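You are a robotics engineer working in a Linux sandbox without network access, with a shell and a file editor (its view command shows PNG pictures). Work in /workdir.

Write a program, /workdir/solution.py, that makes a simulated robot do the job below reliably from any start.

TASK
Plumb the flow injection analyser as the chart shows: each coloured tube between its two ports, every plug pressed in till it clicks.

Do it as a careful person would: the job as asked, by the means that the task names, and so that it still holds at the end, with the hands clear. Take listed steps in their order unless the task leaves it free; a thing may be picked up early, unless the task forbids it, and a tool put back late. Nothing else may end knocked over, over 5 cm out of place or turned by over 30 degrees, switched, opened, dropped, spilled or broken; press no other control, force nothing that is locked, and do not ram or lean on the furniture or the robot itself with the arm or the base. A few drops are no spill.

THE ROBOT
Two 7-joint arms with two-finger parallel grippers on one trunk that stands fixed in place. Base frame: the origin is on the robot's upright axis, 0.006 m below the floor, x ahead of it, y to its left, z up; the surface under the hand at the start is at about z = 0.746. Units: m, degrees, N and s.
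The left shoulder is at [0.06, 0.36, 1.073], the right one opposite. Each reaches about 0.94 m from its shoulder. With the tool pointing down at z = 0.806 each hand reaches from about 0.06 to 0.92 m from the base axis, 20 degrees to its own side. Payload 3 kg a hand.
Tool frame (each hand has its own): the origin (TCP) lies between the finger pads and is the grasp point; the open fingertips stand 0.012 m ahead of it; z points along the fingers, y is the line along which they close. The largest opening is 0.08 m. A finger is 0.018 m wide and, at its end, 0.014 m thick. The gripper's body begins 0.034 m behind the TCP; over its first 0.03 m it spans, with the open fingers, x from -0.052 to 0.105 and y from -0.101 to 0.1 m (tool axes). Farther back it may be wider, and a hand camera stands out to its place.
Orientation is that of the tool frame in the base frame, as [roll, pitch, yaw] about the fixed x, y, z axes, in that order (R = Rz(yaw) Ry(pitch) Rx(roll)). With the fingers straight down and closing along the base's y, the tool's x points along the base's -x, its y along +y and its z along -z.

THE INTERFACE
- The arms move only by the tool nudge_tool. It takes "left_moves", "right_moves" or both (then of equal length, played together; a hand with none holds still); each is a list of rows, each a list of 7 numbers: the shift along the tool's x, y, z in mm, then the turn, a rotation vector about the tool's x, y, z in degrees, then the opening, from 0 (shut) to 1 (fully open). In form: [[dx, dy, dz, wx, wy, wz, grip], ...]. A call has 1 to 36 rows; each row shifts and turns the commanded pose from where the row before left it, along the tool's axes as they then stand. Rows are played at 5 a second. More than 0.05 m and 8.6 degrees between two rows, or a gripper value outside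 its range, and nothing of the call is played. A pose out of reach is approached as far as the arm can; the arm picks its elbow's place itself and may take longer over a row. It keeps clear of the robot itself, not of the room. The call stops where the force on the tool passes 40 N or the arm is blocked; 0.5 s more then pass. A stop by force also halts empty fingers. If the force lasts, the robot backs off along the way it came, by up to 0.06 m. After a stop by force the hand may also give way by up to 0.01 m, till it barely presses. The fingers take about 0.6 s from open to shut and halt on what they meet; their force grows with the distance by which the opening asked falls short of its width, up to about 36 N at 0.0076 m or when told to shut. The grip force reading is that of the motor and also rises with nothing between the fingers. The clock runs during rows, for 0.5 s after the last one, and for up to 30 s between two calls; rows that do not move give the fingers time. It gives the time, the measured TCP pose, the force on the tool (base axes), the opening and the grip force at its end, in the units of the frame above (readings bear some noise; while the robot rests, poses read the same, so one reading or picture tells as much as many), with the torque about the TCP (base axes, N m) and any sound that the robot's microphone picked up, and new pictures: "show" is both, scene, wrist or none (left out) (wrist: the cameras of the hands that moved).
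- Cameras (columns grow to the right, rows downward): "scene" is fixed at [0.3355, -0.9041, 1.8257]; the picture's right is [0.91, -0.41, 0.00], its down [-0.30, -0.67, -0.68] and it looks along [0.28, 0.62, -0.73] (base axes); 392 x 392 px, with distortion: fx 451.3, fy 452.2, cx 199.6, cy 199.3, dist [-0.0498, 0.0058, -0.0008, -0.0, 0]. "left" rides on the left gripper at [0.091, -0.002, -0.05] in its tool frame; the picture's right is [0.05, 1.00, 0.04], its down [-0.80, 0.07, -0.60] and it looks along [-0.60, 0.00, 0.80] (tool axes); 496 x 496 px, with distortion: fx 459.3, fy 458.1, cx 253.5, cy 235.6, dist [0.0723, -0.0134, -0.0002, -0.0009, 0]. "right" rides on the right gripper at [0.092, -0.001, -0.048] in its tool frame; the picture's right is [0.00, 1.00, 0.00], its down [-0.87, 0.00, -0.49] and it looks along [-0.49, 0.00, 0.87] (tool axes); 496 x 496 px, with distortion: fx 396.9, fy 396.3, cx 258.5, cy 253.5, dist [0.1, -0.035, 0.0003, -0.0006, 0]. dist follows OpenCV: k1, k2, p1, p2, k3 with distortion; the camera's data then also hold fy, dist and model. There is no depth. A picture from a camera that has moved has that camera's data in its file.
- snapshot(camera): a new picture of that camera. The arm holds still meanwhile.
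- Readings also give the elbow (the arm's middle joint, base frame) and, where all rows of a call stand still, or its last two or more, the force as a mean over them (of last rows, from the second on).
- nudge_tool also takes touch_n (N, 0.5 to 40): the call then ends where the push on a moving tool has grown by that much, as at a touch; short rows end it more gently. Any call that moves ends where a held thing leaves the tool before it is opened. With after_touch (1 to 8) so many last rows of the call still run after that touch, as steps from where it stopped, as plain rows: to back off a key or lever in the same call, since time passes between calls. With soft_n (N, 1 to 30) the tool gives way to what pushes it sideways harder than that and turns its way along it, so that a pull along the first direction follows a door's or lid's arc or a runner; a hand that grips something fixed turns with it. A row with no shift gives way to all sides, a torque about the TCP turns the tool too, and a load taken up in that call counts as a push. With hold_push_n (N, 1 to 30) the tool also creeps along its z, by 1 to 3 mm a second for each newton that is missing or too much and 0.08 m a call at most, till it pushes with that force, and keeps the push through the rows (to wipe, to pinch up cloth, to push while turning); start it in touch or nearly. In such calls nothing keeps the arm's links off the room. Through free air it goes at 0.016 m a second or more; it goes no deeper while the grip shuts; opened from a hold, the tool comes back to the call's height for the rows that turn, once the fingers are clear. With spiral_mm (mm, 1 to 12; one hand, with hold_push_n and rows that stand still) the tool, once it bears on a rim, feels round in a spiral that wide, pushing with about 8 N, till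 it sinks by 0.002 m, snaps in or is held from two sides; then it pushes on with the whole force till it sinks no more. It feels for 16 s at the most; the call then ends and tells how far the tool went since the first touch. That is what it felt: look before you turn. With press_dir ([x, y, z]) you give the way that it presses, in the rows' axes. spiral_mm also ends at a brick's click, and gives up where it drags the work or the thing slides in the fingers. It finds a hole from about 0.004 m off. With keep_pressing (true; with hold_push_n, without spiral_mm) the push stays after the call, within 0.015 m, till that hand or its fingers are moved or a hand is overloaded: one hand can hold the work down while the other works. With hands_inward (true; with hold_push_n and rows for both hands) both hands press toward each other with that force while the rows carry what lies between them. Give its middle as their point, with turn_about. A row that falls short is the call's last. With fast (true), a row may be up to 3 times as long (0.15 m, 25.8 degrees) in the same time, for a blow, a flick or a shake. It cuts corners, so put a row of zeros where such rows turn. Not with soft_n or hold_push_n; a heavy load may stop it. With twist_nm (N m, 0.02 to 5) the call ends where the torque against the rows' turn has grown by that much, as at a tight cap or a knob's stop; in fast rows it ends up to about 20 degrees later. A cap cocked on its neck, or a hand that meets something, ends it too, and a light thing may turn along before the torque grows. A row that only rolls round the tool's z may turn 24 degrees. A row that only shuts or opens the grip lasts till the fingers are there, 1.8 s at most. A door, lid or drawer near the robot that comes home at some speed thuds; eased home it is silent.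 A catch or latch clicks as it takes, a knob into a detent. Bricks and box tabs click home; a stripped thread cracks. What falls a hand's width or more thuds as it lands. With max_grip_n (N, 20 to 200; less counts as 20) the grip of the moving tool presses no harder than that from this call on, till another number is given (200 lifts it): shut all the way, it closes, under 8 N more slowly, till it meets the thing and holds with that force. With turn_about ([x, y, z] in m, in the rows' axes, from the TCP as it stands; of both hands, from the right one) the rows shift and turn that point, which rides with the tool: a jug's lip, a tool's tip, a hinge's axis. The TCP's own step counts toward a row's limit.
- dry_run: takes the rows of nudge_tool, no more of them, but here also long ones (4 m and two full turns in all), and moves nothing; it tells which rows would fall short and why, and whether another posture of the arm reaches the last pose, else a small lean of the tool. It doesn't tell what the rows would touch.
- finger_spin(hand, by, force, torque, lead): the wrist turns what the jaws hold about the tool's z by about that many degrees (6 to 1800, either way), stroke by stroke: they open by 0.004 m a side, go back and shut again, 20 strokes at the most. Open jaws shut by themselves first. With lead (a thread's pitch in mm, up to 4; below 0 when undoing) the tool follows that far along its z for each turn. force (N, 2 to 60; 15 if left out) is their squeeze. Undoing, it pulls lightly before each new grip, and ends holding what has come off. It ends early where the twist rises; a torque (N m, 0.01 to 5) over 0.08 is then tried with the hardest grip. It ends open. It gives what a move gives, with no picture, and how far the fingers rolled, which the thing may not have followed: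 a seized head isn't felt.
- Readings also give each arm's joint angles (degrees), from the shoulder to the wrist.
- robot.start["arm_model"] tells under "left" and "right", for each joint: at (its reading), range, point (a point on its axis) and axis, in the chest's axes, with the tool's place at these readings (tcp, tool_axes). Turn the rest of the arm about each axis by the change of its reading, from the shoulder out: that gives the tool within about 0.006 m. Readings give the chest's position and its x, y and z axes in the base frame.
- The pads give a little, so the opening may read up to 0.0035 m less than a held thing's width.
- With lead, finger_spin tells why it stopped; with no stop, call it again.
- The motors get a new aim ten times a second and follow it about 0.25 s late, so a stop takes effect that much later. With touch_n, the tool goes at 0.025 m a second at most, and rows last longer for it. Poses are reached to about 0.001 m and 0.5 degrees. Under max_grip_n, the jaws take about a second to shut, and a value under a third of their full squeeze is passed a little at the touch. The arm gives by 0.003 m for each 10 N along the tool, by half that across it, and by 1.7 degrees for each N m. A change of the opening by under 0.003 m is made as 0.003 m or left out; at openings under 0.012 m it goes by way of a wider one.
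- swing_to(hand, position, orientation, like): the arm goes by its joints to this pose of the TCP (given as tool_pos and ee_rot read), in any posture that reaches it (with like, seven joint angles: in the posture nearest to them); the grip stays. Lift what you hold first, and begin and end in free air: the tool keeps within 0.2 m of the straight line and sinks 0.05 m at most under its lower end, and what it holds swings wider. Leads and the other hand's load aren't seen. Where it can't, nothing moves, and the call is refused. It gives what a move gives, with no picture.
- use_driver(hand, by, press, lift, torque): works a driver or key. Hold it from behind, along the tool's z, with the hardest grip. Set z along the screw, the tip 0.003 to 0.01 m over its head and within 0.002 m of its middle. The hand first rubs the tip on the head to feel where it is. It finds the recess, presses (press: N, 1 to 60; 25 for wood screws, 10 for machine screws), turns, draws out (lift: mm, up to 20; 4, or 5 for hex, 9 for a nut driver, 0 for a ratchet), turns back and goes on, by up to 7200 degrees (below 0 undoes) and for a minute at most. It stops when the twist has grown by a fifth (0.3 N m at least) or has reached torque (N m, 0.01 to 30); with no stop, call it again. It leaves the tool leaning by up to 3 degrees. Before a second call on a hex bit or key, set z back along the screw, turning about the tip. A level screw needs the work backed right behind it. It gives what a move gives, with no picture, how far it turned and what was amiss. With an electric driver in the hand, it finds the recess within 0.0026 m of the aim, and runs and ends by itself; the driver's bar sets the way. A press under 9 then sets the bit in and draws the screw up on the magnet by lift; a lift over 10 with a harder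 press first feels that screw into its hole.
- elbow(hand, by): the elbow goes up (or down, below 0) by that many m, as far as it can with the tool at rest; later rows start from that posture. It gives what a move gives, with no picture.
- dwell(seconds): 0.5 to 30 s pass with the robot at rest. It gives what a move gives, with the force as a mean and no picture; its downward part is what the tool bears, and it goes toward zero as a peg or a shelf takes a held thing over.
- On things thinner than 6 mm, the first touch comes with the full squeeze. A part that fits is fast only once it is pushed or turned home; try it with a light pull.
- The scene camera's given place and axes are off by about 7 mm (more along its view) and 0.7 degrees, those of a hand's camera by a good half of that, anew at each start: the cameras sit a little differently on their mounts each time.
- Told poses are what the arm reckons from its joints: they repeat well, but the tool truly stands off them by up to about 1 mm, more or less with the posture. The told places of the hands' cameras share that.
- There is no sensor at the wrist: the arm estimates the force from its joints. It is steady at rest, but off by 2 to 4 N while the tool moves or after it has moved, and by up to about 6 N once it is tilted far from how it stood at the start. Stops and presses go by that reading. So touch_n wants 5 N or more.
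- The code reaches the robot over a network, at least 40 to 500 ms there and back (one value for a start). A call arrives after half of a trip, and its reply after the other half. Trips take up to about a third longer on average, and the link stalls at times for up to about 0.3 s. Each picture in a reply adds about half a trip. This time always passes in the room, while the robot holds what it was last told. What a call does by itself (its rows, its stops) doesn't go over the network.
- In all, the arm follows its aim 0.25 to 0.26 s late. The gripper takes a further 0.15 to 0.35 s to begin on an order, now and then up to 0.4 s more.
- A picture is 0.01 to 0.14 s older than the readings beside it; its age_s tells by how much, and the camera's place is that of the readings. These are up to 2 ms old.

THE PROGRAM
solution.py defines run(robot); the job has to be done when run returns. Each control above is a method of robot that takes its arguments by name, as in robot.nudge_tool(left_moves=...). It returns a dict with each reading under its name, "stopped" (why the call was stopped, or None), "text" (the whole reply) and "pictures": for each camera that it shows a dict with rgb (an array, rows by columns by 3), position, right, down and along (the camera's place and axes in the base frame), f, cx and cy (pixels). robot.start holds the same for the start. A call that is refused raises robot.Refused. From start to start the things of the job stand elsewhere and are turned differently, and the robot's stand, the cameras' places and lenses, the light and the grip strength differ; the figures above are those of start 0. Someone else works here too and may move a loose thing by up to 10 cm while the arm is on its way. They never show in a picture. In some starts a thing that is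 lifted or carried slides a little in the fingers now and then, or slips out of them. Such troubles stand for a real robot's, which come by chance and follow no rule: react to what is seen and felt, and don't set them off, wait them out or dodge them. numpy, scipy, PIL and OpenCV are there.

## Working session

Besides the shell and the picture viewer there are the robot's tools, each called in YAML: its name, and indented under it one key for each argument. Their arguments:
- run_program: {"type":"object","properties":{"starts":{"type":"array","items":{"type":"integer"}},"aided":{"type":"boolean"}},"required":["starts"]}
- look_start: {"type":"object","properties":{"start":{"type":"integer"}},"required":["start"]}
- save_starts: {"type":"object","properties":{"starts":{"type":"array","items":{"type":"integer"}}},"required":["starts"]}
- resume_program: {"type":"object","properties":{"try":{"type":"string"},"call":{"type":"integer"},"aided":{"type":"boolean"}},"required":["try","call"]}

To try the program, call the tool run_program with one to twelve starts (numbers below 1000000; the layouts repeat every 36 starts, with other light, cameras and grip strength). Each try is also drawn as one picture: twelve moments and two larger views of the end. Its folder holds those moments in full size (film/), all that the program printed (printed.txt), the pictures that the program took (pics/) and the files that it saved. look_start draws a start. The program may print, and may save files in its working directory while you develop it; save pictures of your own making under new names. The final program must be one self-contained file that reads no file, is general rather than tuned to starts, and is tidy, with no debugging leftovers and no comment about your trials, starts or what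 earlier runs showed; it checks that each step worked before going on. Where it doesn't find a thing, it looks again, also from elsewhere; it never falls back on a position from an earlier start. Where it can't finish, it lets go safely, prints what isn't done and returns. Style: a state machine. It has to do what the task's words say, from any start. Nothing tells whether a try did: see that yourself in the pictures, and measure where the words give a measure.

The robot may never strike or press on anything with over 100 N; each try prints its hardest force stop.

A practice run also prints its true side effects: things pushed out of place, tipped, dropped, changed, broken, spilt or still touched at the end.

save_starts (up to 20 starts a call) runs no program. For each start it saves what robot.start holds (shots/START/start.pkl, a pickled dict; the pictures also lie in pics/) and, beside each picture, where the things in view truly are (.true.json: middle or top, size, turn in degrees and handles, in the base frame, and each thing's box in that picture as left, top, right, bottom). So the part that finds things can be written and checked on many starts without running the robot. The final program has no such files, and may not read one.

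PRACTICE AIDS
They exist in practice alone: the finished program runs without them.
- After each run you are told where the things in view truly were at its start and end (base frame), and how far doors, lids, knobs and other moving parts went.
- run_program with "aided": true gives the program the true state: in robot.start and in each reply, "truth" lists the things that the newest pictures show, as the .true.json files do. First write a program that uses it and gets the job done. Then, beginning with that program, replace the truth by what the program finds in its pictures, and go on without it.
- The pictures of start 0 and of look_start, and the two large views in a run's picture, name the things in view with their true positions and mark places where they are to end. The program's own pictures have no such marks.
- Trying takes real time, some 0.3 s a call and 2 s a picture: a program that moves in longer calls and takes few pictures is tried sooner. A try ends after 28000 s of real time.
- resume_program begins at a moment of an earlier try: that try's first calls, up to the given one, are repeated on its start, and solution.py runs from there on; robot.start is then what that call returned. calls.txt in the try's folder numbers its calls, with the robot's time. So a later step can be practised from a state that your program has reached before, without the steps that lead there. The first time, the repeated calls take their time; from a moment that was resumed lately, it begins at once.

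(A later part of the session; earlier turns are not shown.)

View /workdir/v/a.png

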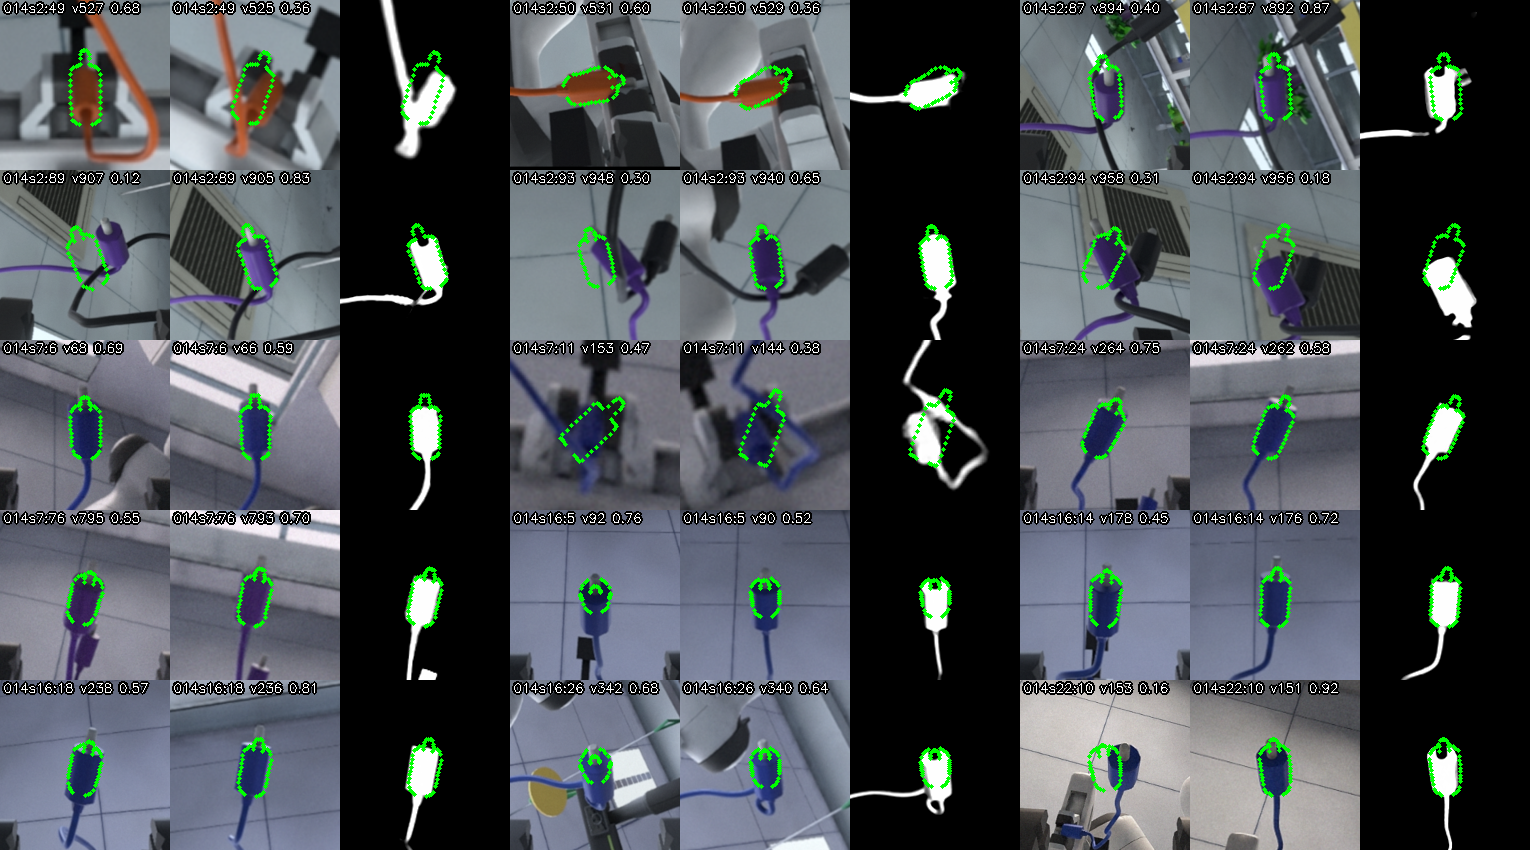

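```bash
cd /workdir && wc -l src/*.py && cat src/a_base.py && cat src/f_body.py
```

```text
   168 src/a_base.py
   146 src/b_panel.py
    88 src/c_colour.py
   244 src/d_plug.py
    78 src/e_kin.py
    93 src/f_body.py
   252 src/g_rig.py
   154 src/h_plan.py
   678 src/i_job.py
   108 src/z_debug.py
  2009 total
"""Plumbs the flow injection analyser as its chart shows.

The plugs lie flat and the ports face up, so the two hands work together. The
helper takes a plug by its front and offers it; the fitter takes it from behind,
in line with its fingers, and presses it home. A state machine (class Job) picks
each step from what the hands hold and from what is seated, so that a slip or a
miss only leads back to an earlier state.

Lengths are in metres and angles in degrees.
"""
import contextlib
import functools
import itertools
from collections import namedtuple

import cv2
import numpy as np
from scipy import ndimage
from scipy.optimize import least_squares, linear_sum_assignment
from scipy.spatial import cKDTree
from scipy.spatial.distance import cdist
from scipy.spatial.transform import Rotation

# ---------------------------------------------------------------- geometry

EX, EY, UP = np.eye(3)
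HANDS = ("left", "right")
SIDE = {"left": 1.0, "right": -1.0}
OTHER = {"left": "right", "right": "left"}


def unit(v):
    v = np.asarray(v, float)
    return v / np.maximum(np.linalg.norm(v, axis=-1, keepdims=True), 1e-12)


def norm(v):
    return np.linalg.norm(v, axis=-1)


def turn(axis, degrees):
    return Rotation.from_rotvec(unit(axis) * np.radians(degrees)).as_matrix()


def heading(degrees):
    return np.array([np.cos(np.radians(degrees)), np.sin(np.radians(degrees)), 0.0])


def bearing(v):
    return float(np.degrees(np.arctan2(v[1], v[0])))


def wrap(degrees):
    return (degrees + 180.0) % 360.0 - 180.0


def angle_between(a, b):
    return float(np.degrees(np.arccos(np.clip(unit(a) @ unit(b), -1.0, 1.0))))


def frame(z, x):
    """Axes with this z, and with x as near to the given one as can be."""
    z = unit(z)
    x = unit(x - z * (x @ z))
    return np.column_stack([x, np.cross(z, x), z])


def fingers_down(yaw, tilt=0.0):
    """Tool axes whose camera faces along `yaw`; `tilt` swings the fingers that way."""
    return turn(UP, yaw) @ np.diag([-1.0, 1.0, -1.0]) @ turn(EY, -tilt)


class Pose(namedtuple("Pose", "p R")):
    """A place p with axes R (as columns)."""

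    def out(self, points):
        return np.asarray(points) @ self.R.T + self.p

    def into(self, points):
        return (np.asarray(points) - self.p) @ self.R

    def shifted(self, by):
        return Pose(self.p + by, self.R)

    def backed(self, by):
        return Pose(self.p - self.R[:, 2] * by, self.R)

    def at_height(self, z):
        return Pose(np.array([self.p[0], self.p[1], z]), self.R)

    def turned(self, axis, degrees):
        """Turned about one of its own axes."""
        return Pose(self.p, self.R @ turn(axis, degrees))

    def then(self, local):
        return Pose(self.out(local.p), self.R @ local.R)

    def inverse(self):
        return Pose(-self.p @ self.R, self.R.T)

    def step_to(self, other):
        """The shift in mm and the turn that lead to the other pose, in this one's axes."""
        spin = Rotation.from_matrix(self.R.T @ other.R).as_rotvec(degrees=True)
        return np.concatenate([1000 * self.into(other.p), spin])


# ---------------------------------------------------------------- cameras


class View:
    """A picture with its camera model; `fix` corrects the camera's mount; `bodies` are the arms then."""

    def __init__(self, picture, hand, fix, bodies=()):
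        self.rgb = np.ascontiguousarray(picture["rgb"])
        self.hand, self.bodies = hand, bodies
        self.focal = np.array([picture["f"], picture.get("fy", picture["f"])], float)
        self.middle = np.array([picture["cx"], picture["cy"]], float)
        self.dist = np.array(picture.get("dist", np.zeros(5)), float)
        axes = np.column_stack([picture["right"], picture["down"], picture["along"]])
        self.told = Pose(np.array(picture["position"], float), Rotation.from_matrix(axes).as_matrix())
        self.correct(fix)

    def correct(self, fix):
        self.eye = Pose(self.told.out(fix[:3]), self.told.R @ Rotation.from_rotvec(fix[3:]).as_matrix())

    def project(self, points):
        local = self.eye.into(points)
        depth = np.maximum(local[..., 2], 1e-4)
        x, y = local[..., 0] / depth, local[..., 1] / depth
        k1, k2, p1, p2 = self.dist[:4]
        r2 = np.minimum(x * x + y * y, 1.5)
        gain = 1.0 + k1 * r2 + k2 * r2 * r2
        xc, yc = np.clip(x, -1.0, 1.0), np.clip(y, -1.0, 1.0)
        u = x * gain + 2 * p1 * xc * yc + p2 * (r2 + 2 * xc * xc)
        v = y * gain + p1 * (r2 + 2 * yc * yc) + 2 * p2 * xc * yc
        return np.stack([u, v], -1) * self.focal + self.middle

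    def shows(self, points, margin=2.0):
        uv = self.project(points)
        size = np.array(self.rgb.shape[1::-1])
        return np.all((uv > margin) & (uv < size - 1 - margin), -1)

    def rays(self, pixels):
        flat = ((np.asarray(pixels, float) - self.middle) / self.focal).reshape(-1, 1, 2)
        flat = cv2.undistortPoints(flat, np.eye(3), self.dist).reshape(-1, 2)
        return unit(np.column_stack([flat, np.ones(len(flat))]) @ self.eye.R.T)

    def onto(self, pixels, z):
        """Where these pixels' rays meet the level plane at height z."""
        rays = self.rays(pixels)
        return self.eye.p + rays * ((z - self.eye.p[2]) / np.minimum(rays[:, 2:], -1e-3))

    def sample(self, points, image=None):
        """The image's values at a 2-D array of points in space."""
        uv = np.clip(self.project(points), -10, 2000).astype(np.float32)
        image = self.rgb.astype(np.float32) if image is None else image
        return cv2.remap(image, uv[..., 0], uv[..., 1], cv2.INTER_LINEAR, borderMode=cv2.BORDER_REPLICATE)


def level_grid(x_range, y_range, z, step):
    x, y = np.meshgrid(np.arange(*x_range, step), np.arange(*y_range, step), indexing="ij")
    return np.stack([x, y, np.full_like(x, z)], -1)


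def peaks(score, floor, size):
    return np.argwhere((score == ndimage.maximum_filter(score, size)) & (score > floor))


# ---------------------------------------------------------------- solids

FAR_APART = 0.03


def box_edges(low, high, step=0.009):
    """Points along the twelve edges of a box."""
    points = []
    for axis in range(3):
        count = int((high[axis] - low[axis]) / step) + 2
        lines = [np.linspace(low[i], high[i], count if i == axis else 2) for i in range(3)]
        points += itertools.product(*lines)
    return np.array(points)


class Body:
    """A solid made of boxes (low and high corners in its own frame) and of balls (place, radius)."""

    def __init__(self, pose, boxes=(), balls=(), edges=()):
        self.pose = pose
        self.boxes = np.array(boxes, float).reshape(-1, 2, 3)
        self.balls = np.array(balls, float).reshape(-1, 4)
        edges = pose.out(np.reshape(edges, (-1, 3)))
        self.hull = np.vstack([np.column_stack([edges, np.zeros(len(edges))]), self.balls])
        places, radii = self.hull[:, :3], self.hull[:, 3:]
        self.low, self.high = (places - radii).min(0, initial=9.0), (places + radii).max(0, initial=-9.0)

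    @classmethod
    def block(cls, pose, low, high):
        return cls(pose, [(low, high)], edges=box_edges(low, high, 0.015))

    def clearance(self, balls):
        """How far the nearest of these balls stays from this body, up to FAR_APART."""
        reach = balls[:, 3:] + FAR_APART
        balls = balls[np.all((balls[:, :3] + reach > self.low) & (balls[:, :3] - reach < self.high), axis=1)]
        gaps = cdist(balls[:, :3], self.balls[:, :3]) - self.balls[:, 3]
        local = self.pose.into(balls[:, :3])[:, None]
        beyond = np.maximum(self.boxes[:, 0] - local, local - self.boxes[:, 1])
        gaps = np.hstack([gaps, norm(np.maximum(beyond, 0)) + np.minimum(beyond.max(-1), 0)])
        return float((gaps - balls[:, 3:]).min(initial=FAR_APART))

    def gap(self, other):
        if max(*(self.low - other.high), *(other.low - self.high)) > FAR_APART:
            return FAR_APART
        return min(self.clearance(other.hull), other.clearance(self.hull))

    def hides(self, eye, points, which=slice(None)):
        """Whether one of the boxes lies between the eye and each point."""
        eye = self.pose.into(eye)
        rays = (self.pose.into(points) - eye)[:, None, None]
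        hits = (self.boxes[which] - eye) / np.where(np.abs(rays) < 1e-9, 1e-9, rays)
        enters, leaves = hits.min(2).max(-1), hits.max(2).min(-1)
        return np.any((enters < leaves) & (enters > 0.1) & (enters < 1.0), axis=1)


PADS = slice(0, 2)
FULL_OPENING, FINGERTIP = 0.08, 0.012


@functools.lru_cache(None)
def hand_shape(opening_mm, camera_mm, fingers):
    """The hand's boxes in the tool frame, and points along their edges."""
    pad = opening_mm / 2 + 0.6
    boxes = np.array([
        [(-9, pad, -9), (9, pad + 14, 12)], [(-9, -pad - 14, -9), (9, -pad, 12)],
        [(-10, pad + 4, -19), (10, pad + 21, -9)], [(-10, -pad - 21, -19), (10, -pad - 4, -9)],
        [(-10, pad + 4, -34), (10, pad + 26, -19)], [(-10, -pad - 26, -34), (10, -pad - 4, -19)],
        [(-24, -105, -100), (24, 105, -34)],  # palm
        [(-55, -19, -90), (-24, 19, -47)],  # cable box
        np.add(camera_mm, [(-21, -21, -44), (22, 21, 3)]),  # camera
        [(20, -9, -103), (80, 9, -64)],  # its bracket
        [(-32, -100, -162), (32, 100, -113)],  # grip on the wrist
    ])[0 if fingers else 6:] / 1000
    return boxes, np.vstack([box_edges(*box) for box in boxes])


def arm_body(chain, joints, tool, opening, fingers=True):
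    """The hand at this pose, with its wrist and arm as strings of balls."""
    _, at, axes = chain.forward(joints)
    aside = -axes[5]
    strings = [
        (tool.backed(0.125).p, tool.backed(0.24).p, 0.05, 5),
        (at[6], at[5], 0.064, 3),
        (at[5], at[5] + 0.075 * aside, 0.064, 3),
        (at[5] + 0.085 * aside, at[5] + 0.5 * (at[3] - at[5]) + 0.03 * aside, 0.055, 5),
        (at[5] + 0.5 * (at[3] - at[5]), at[3], 0.085, 4),
        (at[3], at[0], 0.12, 4),
    ]
    balls = [(*place, radius) for a, b, radius, count in strings for place in np.linspace(a, b, count)]
    boxes, edges = hand_shape(round(1000 * opening), tuple(1000 * chain.camera.p), fingers)
    return Body(tool, boxes, balls, edges)
```

```bash
cd /workdir && sed -n 1,420p src/i_job.py
```

```text
# ---------------------------------------------------------------- the job

IN_FINGERS = ((0.002, 0.0006, 0.002, 7, 1.5), (0.004, 0.001, 0.005, 30, 2.5))  # as gripped, and if it has slid
ON_TABLE = ((0.0015, 0.002, 0.002, 6, 6), (0.007, 0.004, 0.004, 25, 8))  # lying flat, and if it is propped up
HOVER = 0.012  # the tip's height over the port while it is looked at
SETBACKS_A_TUBE, ROUNDS, TRIES_A_PORT = 8, 4, 4
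TIME_LIMIT = 6000.0  # seconds, after which no further tube is begun
LIGHT_PUSH, FULL_PUSH = 11.0, 31.0  # newtons
OUTWARD_GIVE = 0.29  # an arm that is pushed up also gives away from its shoulder, by this share


class Job:
    """The state machine. Each state is a method that gives the next one."""

    def __init__(self, robot):
        self.rig = Rig(robot)
        self.panel = self.planner = None
        self.palettes, self.links, self.lying, self.decoys = {}, {}, {}, []
        self.queue, self.progress = [], {}
        self.colour, self.plans, self.plan = None, {}, None
        self.holds, self.seated, self.seat = {}, [], None
        self.setbacks, self.misses = [], 0

    def run(self):
        state = self.survey
        while state is not None:
            state = self.step(state)

    def step(self, state):
        pops = self.rig.pops
        self.rig.whim = 2.0 * self.setbacks.count(state.__name__)
        try:
            following = state()
        except Setback as setback:
            print(f"{self.colour or 'analyser'}, {state.__name__}: {setback}")
            self.setbacks.append(state.__name__)
            following = self.take_stock
        if self.rig.pops > pops and len(self.seated) == 1 and state != self.draw_back:
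            self.seated.clear()
            following = self.take_stock
        return following if following is None or len(self.setbacks) < 2 * SETBACKS_A_TUBE else self.finish

    # ------------------------------------------------------------ helpers

    def cruise(self):
        """A height at which a hanging tube passes over everything."""
        return self.rig.floor + 0.37

    def rest(self, hand):
        return Pose(np.array([0.5, 0.36 * SIDE[hand], self.cruise()]), fingers_down(-40 * SIDE[hand]))

    def witness(self, view, colour=None):
        return Witness(view, self.palettes[view.hand], colour or self.colour, self.panel.scale)

    def held_plug(self, hand):
        return self.rig.pose(hand).then(self.holds[hand].grip.inverse())

    def grips(self, hand, hold):
        """Whether the jaws stand as they should with this hold."""
        if hold.kind == "tube":
            return 0.0006 < self.rig.width(hand) < 0.005
        return -0.0035 < self.rig.width(hand) - 2 * BODY_RADIUS * self.panel.scale < 0.002

    def measure_grip(self, hand, views, slack=0.0007):
        """Finds the plug in this hand's fingers anew."""
        fit = locate([self.witness(view) for view in views], self.held_plug(hand), IN_FINGERS, slack)
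        if fit.score < 0.3 or not self.grips(hand, self.holds[hand]):
            raise Setback("the plug doesn't show in the fingers")
        self.holds[hand] = self.holds[hand]._replace(grip=fit.plug.inverse().then(self.rig.pose(hand)))

    def close_on(self, hand, hold):
        self.rig.jaws(hand, SHUT)
        if not self.grips(hand, hold):
            raise Setback(f"the jaws closed to {1000 * self.rig.width(hand):.1f} mm")
        self.holds[hand] = hold

    def let_go(self, hand, opening):
        self.holds.pop(hand, None)
        self.rig.jaws(hand, opening)

    def withdraw(self, hand):
        """Opens a hand and draws it back from whatever it is near, if there is room for that."""
        rig = self.rig
        self.let_go(hand, max(rig.asked[hand], WIDE))
        pose = rig.pose(hand)
        if pose.p[2] < rig.floor + 0.15 or norm(pose.p - rig.pose(OTHER[hand]).p) < 0.25:
            with contextlib.suppress(Setback):
                rig.go(*({hand: pose.backed(back).shifted([0, aside * SIDE[hand], up])} for back, aside, up in
                         ((0.08, 0, 0), (0.05, 0.03, 0), (0, 0, 0.08), (0.03, 0, 0), (0, 0.06, 0.03))))

    def carry(self, goals, vias=None):
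        """Travels with a tube that is fast at both ends, neither pulling it taut nor winding it round the fingers."""
        rig, plan = self.rig, self.plan

        def excess(poses):
            ends = [poses[hand].then(hold.grip.inverse()).p for hand, hold in self.holds.items()]
            ends += [self.planner.seated(port, 0).p for port in self.seated]
            wound = 0.0
            if plan.fitter in self.holds and self.holds[plan.fitter].kind == "rear":
                x, y, _ = max(poses[plan.fitter].into(ends), key=norm)
                wound = x - 0.3 * abs(y) - 0.015
            return np.array([norm(ends[0] - ends[-1]) - TETHER, wound])

        now = rig.stance().poses
        most = np.max([(0.0, 0.0), excess(now), excess({**now, **goals})], axis=0) + 0.006
        rig.travel(goals, vias=vias, allowed=lambda poses: all(excess(poses) < most))

    def view_of(self, hand, target, yaw, lean, distance):
        """Takes the camera to look at a target, as near to this way as is easy; the other hand rests."""
        rig, other = self.rig, OTHER[hand]
        options = [(abs(off) / 60 + abs(more) / 20, rig.aimed(hand, target, yaw + off, lean + more, distance))
                   for off in (0, -25, 25, -50, 50, -90, 90, -135, 135, 180) for more in (0, -15, 15)]
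        pose = rig.cheapest(options, lambda pose: rig.strain({hand: pose, other: self.rest(other)}))[1]
        if pose is None:
            raise Setback("no place to look from")
        rig.asked[hand] = FULL_OPENING
        rig.travel({hand: pose, other: self.rest(other)}, rig.floor + 0.2)
        return rig.look(hand)

    def overviews(self, x, y, lean, distance):
        """Both cameras look at their own side of the table."""
        rig = self.rig
        rig.asked = dict.fromkeys(HANDS, FULL_OPENING)
        rig.travel({hand: rig.aimed(hand, [x, y * SIDE[hand], rig.floor], 0, lean, distance) for hand in HANDS})
        return [rig.look(hand) for hand in HANDS]

    def lying_plugs(self, witness, decoys=()):
        screens = [thing for name, thing in self.rig.room.items() if name not in (*HANDS, "housing")]
        return find_lying(witness, self.panel, screens, decoys)

    def note_lying(self, views):
        """Notes where the tubes that are still to be fitted lie in these views."""
        for colour in self.unfinished():
            found = max((self.lying_plugs(self.witness(view, colour), self.decoys) for view in views),
                        key=lambda fits: sum(fit.score - SURE for fit in fits))
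            if found:
                self.lying[colour] = np.mean([fit.plug.backed(0.02).p for fit in found], axis=0)

    def unfinished(self):
        return [colour for colour in COLOURS if len(self.progress.get(colour, ())) < 2]

    def free_ports(self):
        return [port for port in PORTS if not any(port in seated for seated in self.progress.values())]

    def set_panel(self, panel):
        self.panel, self.planner, self.rig.floor = panel, Planner(self.rig, panel), panel.table
        self.rig.room.update(analyser_parts(panel))

    def follow_panel(self, view):
        """The analyser is light and may slide, so its place is taken anew from this view."""
        self.set_panel(track(view, self.panel, self.free_ports()))

    # ------------------------------------------------------------ looking round

    def survey(self):
        """Finds the analyser and sets the cameras right on its ports."""
        rig = self.rig
        views = self.overviews(0.66, 0.27 - 0.03 * (len(self.setbacks) % 4), 20, 0.6)
        panel = find_panel(views, rig.floor + PANEL_HEIGHT)
        if panel is None:
            views.append(self.view_of(HANDS[len(self.setbacks) % 2], [0.66, 0.0, rig.floor], 0, 20, 0.55))
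            panel = find_panel(views[-1:], rig.floor + PANEL_HEIGHT) or find_panel(views, rig.floor + PANEL_HEIGHT)
        if panel is None:
            raise Setback("the analyser doesn't show")
        for hand in HANDS:
            for yaw, lean, distance in ((0, 15, 0.36), (-85, 40, 0.3), (-165, 15, 0.3)):
                views.append(self.view_of(hand, panel.pose.p, yaw * SIDE[hand], lean, distance))
        for _ in range(2):
            panel, fixes, miss = calibrate(views, panel)
        if miss > 0.5:
            raise Setback("the views of the ports disagree")
        for view in views:
            view.correct(fixes[view.hand])
        rig.fixes = fixes
        self.set_panel(panel)
        self.palettes = {hand: Palette([view for view in views if view.hand == hand], panel) for hand in HANDS}
        return self.study_chart

    def study_chart(self):
        """Reads which ports each tube joins, and sees what stands beside the chart."""
        for hand, aside in itertools.product(HANDS[::-1], (0.0, -0.13, 0.13)):
            target = [0.97, self.panel.pose.p[1] + aside, self.panel.table + 0.13]
            view = self.view_of(hand, target, -12 * SIDE[hand], 45, 0.62)
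            chart = read_chart(view, self.palettes[hand], self.panel)
            if chart is not None:
                break
        else:
            raise Setback("the chart can't be read")
        links, pose, half = chart
        room = self.rig.room
        room["chart"] = Body.block(pose, -half - 0.01, half + 0.01)
        known = [thing for name, thing in room.items() if name not in HANDS]
        room.update({view.hand: find_standing(view, self.panel.table, known)
                     for view in self.overviews(0.98, 0.43, 38, 0.7)})
        self.links = links
        self.queue = ROUNDS * sorted(links, key=lambda colour: np.dot(np.sum(links[colour], axis=0), [1, 0.1]))
        return self.next_tube

    def search(self):
        """Looks all over the table for the tube."""
        places = [(0.66, 0.27, 20, 0.6), (0.48, 0.2, 5, 0.5), (0.6, 0.48, 15, 0.55), (0.82, 0.22, 28, 0.55)]
        for place in np.roll(places, -len(self.setbacks), axis=0):
            self.note_lying(self.overviews(*place))
            if self.colour in self.lying:
                return self.pick
        raise Setback("the tube doesn't show anywhere")

    def inspect(self):
        """Looks whether a port that had its plug stands empty again."""
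        self.colour, self.seated = None, []
        for hand, (yaw, lean) in itertools.product(HANDS, ((0, 35), (-80, 15))):
            view = self.view_of(hand, self.panel.pose.out([0, 0.05 * SIDE[hand], 0]), yaw * SIDE[hand], lean, 0.38)
            for seated in self.progress.values():
                seated[:] = [port for port in seated
                             if sight_port(view, self.panel.port(port), self.panel.scale, 0.008, 0.88) is None]
        return self.next_tube if self.waiting() else self.finish

    # ------------------------------------------------------------ choosing the next step

    def waiting(self):
        return [colour for colour in self.queue if colour in self.unfinished() and self.rig.reply["time"] < TIME_LIMIT]

    def next_tube(self):
        self.setbacks, self.decoys, self.plan = [], [], None
        if not self.waiting():
            return self.inspect
        self.colour = self.waiting()[0]
        self.queue.remove(self.colour)
        self.seated = self.progress.setdefault(self.colour, [])
        self.plans = {hand: self.planner.link(hand, self.links[self.colour]) for hand in HANDS}
        if all(plan.seats is None for plan in self.plans.values()):
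            print(f"{self.colour}: its ports are out of reach")
            return self.next_tube
        return self.choose

    def rear_slant(self, hold, plan):
        """The slant, as near to the planned one as can be, at which the fitter gets at a plug held like this."""
        offered = slant_of(hold.grip)
        return float(np.clip(plan.seats[len(self.seated)].slant, offered - 42, offered - 5))

    def can_offer(self, hand, hold, plan):
        """Whether this hold lets the plan's fitter take the plug from behind."""
        off = abs(self.rear_slant(hold, plan) - plan.seats[len(self.seated)].slant)
        return hand == plan.helper and hold.kind == "front" and off < (20 if self.seated else 2.5)

    def best_plan(self, hand, hold):
        """The plan with the least cost, counting how often the tube would have to change hands."""
        def cost(plan):
            if plan.seats is None or self.can_offer(hand, hold, plan):
                return plan.cost
            return plan.cost + (1.5 if hand == plan.fitter else 3.0)

        plan = min(self.plans.values(), key=cost)
        return plan._replace(cost=cost(plan))

    def choose(self):
        """The next step, from what is seated and what the hands hold."""
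        if len(self.seated) == 2:
            return self.next_tube
        if len(self.setbacks) >= SETBACKS_A_TUBE:
            return self.put_down if self.holds else self.next_tube
        if not self.holds:
            return self.unplug if self.seated else self.pick if self.colour in self.lying else self.search
        hand, hold = next(iter(self.holds.items()))
        if self.plan is None:
            self.plan = self.best_plan(hand, hold)
        ready = hand == self.plan.fitter and hold.kind == "rear"
        if len(self.holds) == 2:
            return self.bring_first if ready else self.change_hands
        if self.can_offer(hand, hold, self.plan):
            return self.hand_over
        if self.seated:
            return self.bring_second if ready else self.put_down
        return self.catch

    def take_stock(self):
        """After a setback: feels what the hands still hold. A step that failed twice gets a fresh grip."""
        rig = self.rig
        rig.call("dwell", seconds=1.0)
        for hand in HANDS:
            if hand not in self.holds or not self.grips(hand, self.holds[hand]):
                self.withdraw(hand)
        if not self.links:
            return self.survey if self.panel is None else self.study_chart
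        if self.colour is None:
            return self.inspect
        lowest = min((rig.pose(hand).p[2] for hand in self.holds), default=np.inf)
        if lowest < self.panel.z + 0.12 and not self.seated:
            with contextlib.suppress(Setback):
                rig.go({hand: rig.pose(hand).shifted(0.12 * UP) for hand in HANDS})
        if self.holds and self.setbacks.count(self.setbacks[-1]) % 2 == 0:
            return self.change_hands if len(self.holds) == 2 else self.put_down
        return self.choose

    # ------------------------------------------------------------ taking a tube up

    def grasps(self, witness, plugs):
        """Ways to take the lying tube, each as (cost, (what is gripped, hold))."""
        scale = self.panel.scale
        for plug in plugs:
            plug = Pose(plug.p, frame(plug.R[:, 2], UP))
            for slant, skew in itertools.product((10, 5, 0), (0, -15, 15)):
                hold = Hold("front", front_grip(slant, scale), 0.205)
                yield (10 - slant) / 15 + abs(skew) / 25, (plug.turned(EX, skew), hold)
            places = [(0.8, plug, "body", 0.006, 0.205)]
            places += [(2.0 + count / 25, place, "tube", 0.01, 0.205 - 0.005 * count)
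                       for count, place in enumerate(trace_tube(witness, plug, 0.1))][3::2]
            for (cost, place, kind, depth, hang), slant, way, skew in itertools.product(
                    places, (0, 10, -15, -30), (0, 180), (0, -20, 20)):
                grip = Pose(np.zeros(3), turn(EX, way)).then(cross_grip(0.0, slant, depth))
                cost += abs(slant) / 30 + way / 360 + abs(skew) / 25
                yield cost, (place.turned(EX, skew), Hold(kind, grip, hang))

    def landing(self, place, hold):
        """The tool's pose for a grasp, with the fingertips just on what the thing lies on."""
        tool = place.then(hold.grip)
        ground = self.panel.table if hold.kind == "tube" else place.p[2] - BODY_RADIUS * self.panel.scale
        lowest = tool.out([[-0.009, 0, FINGERTIP], [0.009, 0, FINGERTIP]])[:, 2].min()
        return tool.backed((lowest - ground) / tool.R[2, 2])

    def pick(self):
        """Takes the tube off the table, by the front of a plug if that can be done."""
        rig, place = self.rig, self.lying.pop(self.colour)
        hand = "left" if place[1] > 0 else "right"
        outward = bearing(place - rig.chains[hand].points[0])
        far = self.witness(self.view_of(hand, place, outward - 100 * SIDE[hand], 18, 0.32))
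        plugs = [fit.plug for fit in self.lying_plugs(far)]
        if not plugs:
            self.decoys = [*self.decoys[-2:], place]
            raise Setback("the tube isn't where it seemed to lie")
        self.lying[self.colour] = plugs[0].backed(0.02).p
        clutter = np.max([self.witness(far.view, colour).image[..., 0] for colour in COLOURS], axis=0)
        soles = np.array([[(x, y * way, FINGERTIP) for x in range(-9, 10, 3) for y in range(9, 29, 3)]
                          for way in (-1, 1)]) * [0.001, 0.001, 1]

        def strain(option):
            tool = self.landing(*option)
            return 12 * far.view.sample(tool.out(soles), clutter).mean() + rig.strain({hand: tool}, 0.025)

        options = [(cost + self.best_plan(hand, grasp[1]).cost, grasp) for cost, grasp in self.grasps(far, plugs)]
        grasp = rig.cheapest(options, strain)[1]
        if grasp is None:
            raise Setback("the tube can't be reached")
        place, hold = grasp
        rig.asked[hand] = 0.025
        rig.travel({hand: self.landing(place, hold).shifted(0.045 * UP)}, rig.floor + 0.19)
        near = self.witness(rig.look(hand))
        plug = min(plugs, key=lambda plug: norm(plug.p - place.p))
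        if hold.kind == "tube":
            across = place.out(np.outer(np.linspace(-0.005, 0.005, 11), EY))
            there = near.view.sample(across[None], near.image)[..., 0].max() > 0.4
        else:
            fit = locate([near, far], plug, ON_TABLE, 0.0007)
            there = fit.scores[0] > SURE
            place = fit.plug.then(plug.inverse().then(place))
        if not there:
            raise Setback("the tube has been moved")
        tool = self.landing(place, hold)
        rig.move(hand, tool.shifted(0.004 * UP))
        if rig.shift(hand, tool.p - 0.003 * UP - rig.pose(hand).p, CREEP, touch_n=6):
            rig.shift(hand, 0.0003 * UP, CREEP)
        if hold.kind != "tube":
            hold = hold._replace(grip=Pose(place.into(rig.pose(hand).p) * [1, 0, 1], hold.grip.R))
        self.close_on(hand, hold)
        self.plan = None
        del self.lying[self.colour]
        rig.move(hand, tool.shifted(0.02 * UP))
        over = Pose(np.mean([plug.p for plug in plugs], axis=0) - 0.04 * heading(outward), tool.R)
        stops = rig.chains[hand].way(over.at_height(rig.floor + 0.25), self.rest(hand), np.linspace(0, 1, 9))
        rig.travel(rig.cheapest(enumerate({hand: stop} for stop in stops), rig.strain)[1])
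        return self.choose

    # ------------------------------------------------------------ from hand to hand

    def catch(self):
        """The free hand takes the hanging plug by its front; a tube that has kept a bend is turned to suit."""
        rig = self.rig
        (holder, hold), = self.holds.items()
        catcher, side = OTHER[holder], SIDE[holder]
        toward_camera = hold.kind != "rear" and hold.grip.R[2, 0] < 0
        R = fingers_down(50 * side, -20) if toward_camera else fingers_down(-90 * side, -5)
        top = Pose(self.planner.clearing + [0.02, 0.0, 0.11], R)
        under = top.out([0.04 if toward_camera else -0.03, 0, 0]) - hold.hang * UP
        slant = SPREAD_APART + (max(self.plan.seats[int(hold.kind == "rear")].slant, 0)
                                if catcher == self.plan.helper else 0)
        grip = front_grip(slant, self.panel.scale)
        aside, ready = (Pose(under, fingers_down(yaw * side)).then(grip) for yaw in (115, 85))
        rig.asked[catcher] = 0.04
        rig.travel({holder: top, catcher: aside.backed(0.13)}, self.cruise() - 0.08)
        witnesses = [self.witness(rig.look(catcher))]
        rig.travel({catcher: ready.backed(0.12)})
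        witnesses.insert(0, self.witness(rig.look(catcher)))
        fit = find_hanging(witnesses, top.p)
        if fit is None:
            raise Setback("no plug hangs from the hand")
        options = []
        for spin, roll in itertools.product(range(-180, 180, 30), range(-90, 91, 15)):
            motion = Pose(top.p, turn(UP, spin)).then(Pose(-top.p, np.eye(3)))
            plug = motion.then(fit.plug)
            plug = Pose(plug.p, frame(plug.R[:, 2], -ready.R[:, 2])).turned(UP, roll)
            for skew in (0, -12, 12):
                tool = plug.turned(EX, skew).then(grip)
                cost = abs(spin) / 50 + abs(skew) / 30 + norm(ready.step_to(tool)[3:]) / 40
                if tool.R[2, 2] < 0.3 and angle_between(tool.R[:, 2], heading(100 * side) - 0.3 * UP) < 50:
                    options.append((cost, (plug, skew, {holder: motion.then(top), catcher: tool})))
        best = rig.cheapest(options, lambda option: max(
            rig.strain({**option[2], catcher: option[2][catcher].backed(back)}) for back in (0.0, 0.1)))[1]
        if best is None:
            raise Setback("the hanging plug can't be reached")
        plug, skew, poses = best
        rig.travel({**poses, catcher: poses[catcher].backed(0.1)})
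        far = rig.look(catcher)
        rig.move(catcher, poses[catcher].backed(0.04), STEADY)
        fit = fit_plug([self.witness(rig.look(catcher)), self.witness(far)], plug, SWUNG, 4)
        if fit.scores[0] < SURE:
            raise Setback("the hanging plug has swung away")
        rig.move(catcher, fit.plug.turned(EX, skew).then(grip))
        self.close_on(catcher, Hold("front", grip, 0.205))
        return self.choose
```

```bash
cd /workdir && sed -n 420,680p src/i_job.py
```

```text
    def side_by_side(self, holder, wanted):
        """Stops that bring the hand that caught the lower plug round to these poses, shifted into the clearing."""
        rig, catcher = self.rig, OTHER[holder]
        low = self.planner.clearing - 0.11 * UP + 0.05 * SIDE[holder] * EY
        goals = {hand: pose.shifted(low - wanted[holder].p) for hand, pose in wanted.items()}
        if rig.pose(catcher).p[2] > rig.pose(holder).p[2] - 0.08:
            return [rig.stance().poses, goals]
        halfway = {hand: rig.chains[hand].way(rig.pose(hand), pose, 0.5)[0] for hand, pose in goals.items()}
        aside = 0.12 * unit((wanted[catcher].p - wanted[holder].p) * [1, 1, 0]) - 0.06 * UP
        halfway[catcher] = Pose(halfway[holder].p + aside, halfway[catcher].R)
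        return [halfway, goals]

    def change_hands(self):
        """The hand that caught the lower plug lifts it, and the first hand lets its end down."""
        rig = self.rig
        holder, catcher = self.holds
        side = SIDE[holder]
        wanted = {holder: Pose(np.zeros(3), rig.pose(holder).R),
                  catcher: Pose(np.array([0.0, -0.12 * side, 0.06]), fingers_down(75 * side, 60))}
        options = [(abs(spin) / 40, self.side_by_side(holder, {**wanted, holder: wanted[holder].turned(UP, spin)}))
                   for spin in range(-120, 121, 30)]
        stops = rig.cheapest(options, lambda stops: rig.strain(stops[-1], 0.04))[1]
        if stops is None:
            raise Setback("the hands can't stand side by side")
        self.carry(stops[-1], stops[:-1])
        self.let_go(holder, 0.04)
        rig.travel({holder: rig.pose(holder).shifted([0, 0.09 * side, 0.07]),
                    catcher: rig.pose(catcher).at_height(self.cruise())})
        return self.choose

    def hand_over(self):
        """The helper offers its plug, and the fitter takes it from behind."""
        rig, plan = self.rig, self.plan
        fitter, helper = plan.fitter, plan.helper
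        slant = self.rear_slant(self.holds[helper], plan)
        meeting = self.planner.meeting(fitter, self.holds[helper].grip, slant, *self.seated)[1]
        if meeting is None:
            raise Setback("the hands can't meet")
        plug, offering = meeting
        grip = rear_grip(slant)
        rig.asked[fitter] = WIDE
        goals = {fitter: plug.then(grip).backed(RUN_UP), helper: offering}
        if self.seated:
            self.carry(goals)
        else:
            rig.travel(goals, self.cruise())
        views = []
        for back, pace in ((0.028, STEADY), (0.0, SLOW)):
            views.insert(0, rig.look(fitter))
            self.measure_grip(helper, views)
            held = self.held_plug(helper)
            if angle_between(held.R[:, 2], plug.R[:, 2]) > 12:
                raise Setback("the plug has turned in the fingers")
            tool = Pose(held.p, frame(held.R[:, 2], plug.R[:, 0])).then(grip)
            *aside, behind = tool.into(rig.pose(fitter).p)
            if norm(aside) > -0.15 * behind:
                rig.move(fitter, tool.backed(-0.8 * behind), pace)
            rig.go(*({fitter: tool.backed(back + short)} for short in np.arange(0, 0.006, 0.0007)), pace=pace)
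        self.close_on(fitter, Hold("rear", grip.backed(-tool.into(rig.pose(fitter).p)[2]), 0.18))
        self.let_go(helper, WIDE)
        rig.move(helper, rig.pose(helper).backed(0.03).shifted(0.03 * held.R[:, 2]), STEADY)
        return self.choose

    # ------------------------------------------------------------ at the ports

    def pressing(self, seat):
        """The fitter's pose when the plug, as it lies in the fingers, is home."""
        return self.planner.seated(seat.port, seat.yaw).then(self.holds[self.plan.fitter].grip)

    def over_port(self, height):
        """The fitter's pose that holds its plug upright with the tip this high over its port."""
        return self.pressing(self.seat).shifted((height + TIP_LENGTH * self.panel.scale) * UP)

    def tip_to_port(self):
        tip = self.held_plug(self.plan.fitter).backed(-(BODY_HALF + TIP_LENGTH) * self.panel.scale)
        return self.panel.port(self.seat.port) - tip.p

    def take_seat(self, helping):
        """Fixes how the fitter stands over its next port; gives what `helping` finds for the helper then."""
        rig, fitter, planned = self.rig, self.plan.fitter, self.plan.seats[len(self.seated)]
        found = {}

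        def strain(seat):
            cost = rig.strain({fitter: self.pressing(seat)})
            if cost < np.inf:
                more, found[seat] = helping(self.pressing(seat))
                cost += max(more - 1.0, 0.0)
            return cost

        options = [(abs(off) / 40, planned._replace(yaw=planned.yaw + off)) for off in range(-60, 61, 15)]
        self.seat = rig.cheapest(options, strain)[1]
        if self.seat is None:
            raise Setback("the port can't be reached with this grip")
        return found[self.seat]

    def come_down(self, helper_pose):
        """From high over the port, both hands go down to where the port now is."""
        rig, plan = self.rig, self.plan
        was = self.panel.port(self.seat.port)
        self.follow_panel(rig.look(plan.fitter))
        moved = self.panel.port(self.seat.port) - was
        if norm(moved) > 0.015:
            return self.choose
        self.carry({plan.fitter: self.over_port(0.05), plan.helper: helper_pose.shifted(moved + 0.038 * UP)})
        rig.go({plan.fitter: self.over_port(HOVER), plan.helper: helper_pose.shifted(moved)}, pace=SLOW)
        return self.line_up

    def bring_first(self):
        """Both hands carry the tube to its first port."""
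        plan = self.plan
        first, second = plan.seats
        _, waiting = self.take_seat(functools.partial(
            self.planner.meeting, plan.fitter, self.holds[plan.helper].grip, second.slant, first.port))
        high = {plan.fitter: self.over_port(HOVER + 0.12), plan.helper: waiting.shifted(0.12 * UP)}
        self.carry(high, self.side_by_side(plan.fitter, high))
        return self.come_down(waiting)

    def bring_second(self):
        """The fitter carries the free plug round the seated one to its port, and the helper goes to watch."""
        rig, plan = self.rig, self.plan
        watching = self.take_seat(functools.partial(self.planner.lookout, plan.fitter))
        first, second = self.panel.port(self.seated[0]), self.panel.port(self.seat.port)
        rise = np.sqrt(max(TETHER ** 2 - norm(second - first) ** 2, 0))
        high = self.over_port(np.clip(rise, 0.05, 0.11))
        aside = watching.shifted([0, -0.08 * SIDE[plan.fitter], 0.06])
        chain, start = rig.chains[plan.fitter], rig.pose(plan.fitter)
        parts = np.linspace(0, 1, int(abs(chain.yaw(high) - chain.yaw(start)) / 80) + 3)[1:-1]
        orbit = [Pose(first - 0.04 * heading(chain.yaw(pose)) + 0.14 * UP, pose.R)
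                 for pose in chain.way(start, high, parts)]
        self.carry({plan.fitter: high, plan.helper: aside}, [{plan.fitter: pose, plan.helper: aside} for pose in orbit])
        return self.come_down(watching)

    def line_up(self):
        """Both cameras see the plug and the ports together; the plug is set upright at its port's mouth."""
        rig, plan = self.rig, self.plan
        views = [rig.look(plan.fitter), rig.look(plan.helper)]
        for view in views[::-1]:
            self.follow_panel(view)
        place = self.panel.port(self.seat.port)
        ports = sorted(self.free_ports(), key=lambda port: norm(self.panel.port(port) - place))
        anchored = [anchor(view, self.panel, ports) for view in views]
        self.measure_grip(plan.fitter, views, 0.0003 if all(anchored) else 0.0007)
        rig.move(plan.fitter, self.over_port(0.006), 0.003)
        for gain in (0.7, 0.5, 0.4, 0.4, 0.3):
            rig.shift(plan.fitter, self.tip_to_port() * [gain, gain, 0] - CREEP * UP, SLOW)
        return self.press

    def press(self):
        """Presses straight down till the plug clicks, or gives up if its tip stands on the rim."""
        rig, hand = self.rig, self.plan.fitter
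        clicks = rig.clicks
        if self.misses >= 2:
            rig.shift(hand, -0.005 * UP, CREEP, touch_n=6)
            down = -UP @ rig.pose(hand).R
            rig.play({hand: [np.zeros(6)] * 3}, hold_push_n=9, spiral_mm=self.misses, press_dir=down.tolist())
        start = aim = rig.pose(hand).p
        inward = unit((rig.chains[hand].points[0] - start) * [1, 1, 0])
        for _ in range(20):
            entered = self.tip_to_port()[2] > 0.0012
            if rig.clicks > clicks or rig.force(hand)[2] > (FULL_PUSH if entered else LIGHT_PUSH + 3 * self.misses):
                break
            give = rig.pose(hand).p[2] - aim[2]
            step = 0.001 if give < 0.001 else 0.0025
            ahead = start + inward * OUTWARD_GIVE * (give + 0.5 * step) * (give >= 0.001)
            ahead[2] = aim[2] - step
            aim = rig.pose(hand).p if rig.shift(hand, ahead - aim, 0.0013) else ahead
        rig.shift(hand, np.append(start[:2], rig.pose(hand).p[2]) - aim, 0.003)
        return self.release if rig.clicks > clicks else self.draw_back

    def draw_back(self):
        """No click came: the plug is lifted off its port for another try."""
        rig, hand = self.rig, self.plan.fitter
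        rig.shift(hand, 0.025 * UP, 0.003)
        self.misses = (self.misses + 1) % TRIES_A_PORT
        if not self.misses:
            raise Setback("the plug doesn't go in")
        rig.move(hand, self.over_port(HOVER))
        return self.line_up

    def release(self):
        rig, hand = self.rig, self.plan.fitter
        self.seated.append(self.seat.port)
        self.misses = 0
        self.let_go(hand, AJAR)
        rig.shift(hand, 0.024 * UP, SLOW)
        rig.go(*({hand: rig.pose(hand).shifted(lift * UP)} for lift in (0.11, 0.07, 0.03, 0.0)))
        return self.choose

    # ------------------------------------------------------------ going back a step, and the end

    def unplug(self):
        """The tube's other end is loose, so the seated plug is drawn out to begin anew with it in hand."""
        self.plan = self.plan or min(self.plans.values(), key=lambda plan: plan.cost)
        rig, hand, port = self.rig, self.plan.fitter, self.seated[0]
        witness = self.witness(self.view_of(hand, self.panel.port(port), 0, 5, 0.3))
        self.follow_panel(witness.view)
        yaws = range(0, 360, 15)
        rays = np.array([[radius * heading(yaw) + (0.03 + radius) * UP for radius in (0.012, 0.016, 0.02)]
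                         for yaw in yaws])
        tube = witness.view.sample(self.panel.port(port) + rays, witness.image)[..., 0].mean(1)
        seat = min((self.planner.seat(hand, port, yaws[tube.argmax()] + way) for way in (0, 180)),
                   key=lambda pair: pair[0])[1]
        if seat is None:
            raise Setback("the seated plug can't be reached")
        grip = rear_grip(seat.slant)
        tool = self.planner.seated(port, seat.yaw).then(grip)
        rig.asked[hand] = 0.026
        rig.travel({hand: tool.shifted(0.1 * UP)}, rig.floor + 0.2)
        rig.move(hand, tool.shifted(0.02 * UP))
        rig.shift(hand, tool.p - rig.pose(hand).p, 0.002, touch_n=12)
        if self.setbacks.count("unplug") > 1:
            self.seated.clear()
        self.close_on(hand, Hold("rear", grip, 0.18))
        self.seated.clear()
        rig.shift(hand, 0.03 * UP, 0.003)
        rig.move(hand, tool.shifted(0.12 * UP), STEADY)
        return self.choose

    def put_down(self):
        """Lays the held end down: on a free part of the table, or close by if the other end is seated."""
        rig = self.rig
        if len(self.holds) == 2:
            return self.change_hands
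        hand, = self.holds
        if self.seated:
            with contextlib.suppress(Setback):
                rig.go(*({hand: rig.pose(hand).at_height(self.panel.z + height)} for height in (0.05, 0.07, 0.1)),
                       pace=SLOW)
        else:
            taken = np.array([*self.lying.values(), *map(self.panel.port, PORTS)])
            spots = level_grid((0.42, 0.68), (0.2, 0.45), rig.floor + 0.04, 0.04).reshape(-1, 3) * [1, SIDE[hand], 1]
            spot = Pose(spots[cdist(spots, taken).min(1).argmax()], fingers_down(-90 * SIDE[hand]))
            along = 0.08 * SIDE[hand] * EY
            rig.travel({hand: spot.shifted(0.23 * UP - along), OTHER[hand]: self.rest(OTHER[hand])}, self.cruise())
            rig.move(hand, spot.shifted(along), STEADY)
            self.lying[self.colour] = spot.p - 0.035 * UP
        self.withdraw(hand)
        return self.choose

    def finish(self):
        """Lets go, takes the hands clear and tells what is left undone."""
        rig = self.rig
        with contextlib.suppress(Setback):
            if len(self.holds) == 2:
                self.withdraw(self.plan.helper)
            if self.holds:
                self.put_down()
        for hand in HANDS:
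            with contextlib.suppress(Setback):
                self.withdraw(hand)
        with contextlib.suppress(Setback):
            rig.travel({hand: self.rest(hand) for hand in HANDS}, rig.floor + 0.25)
        missing = self.unfinished()
        print("not plumbed: " + ", ".join(missing) if missing else "all tubes are plumbed")


def run(robot):
    Job(robot).run()
```

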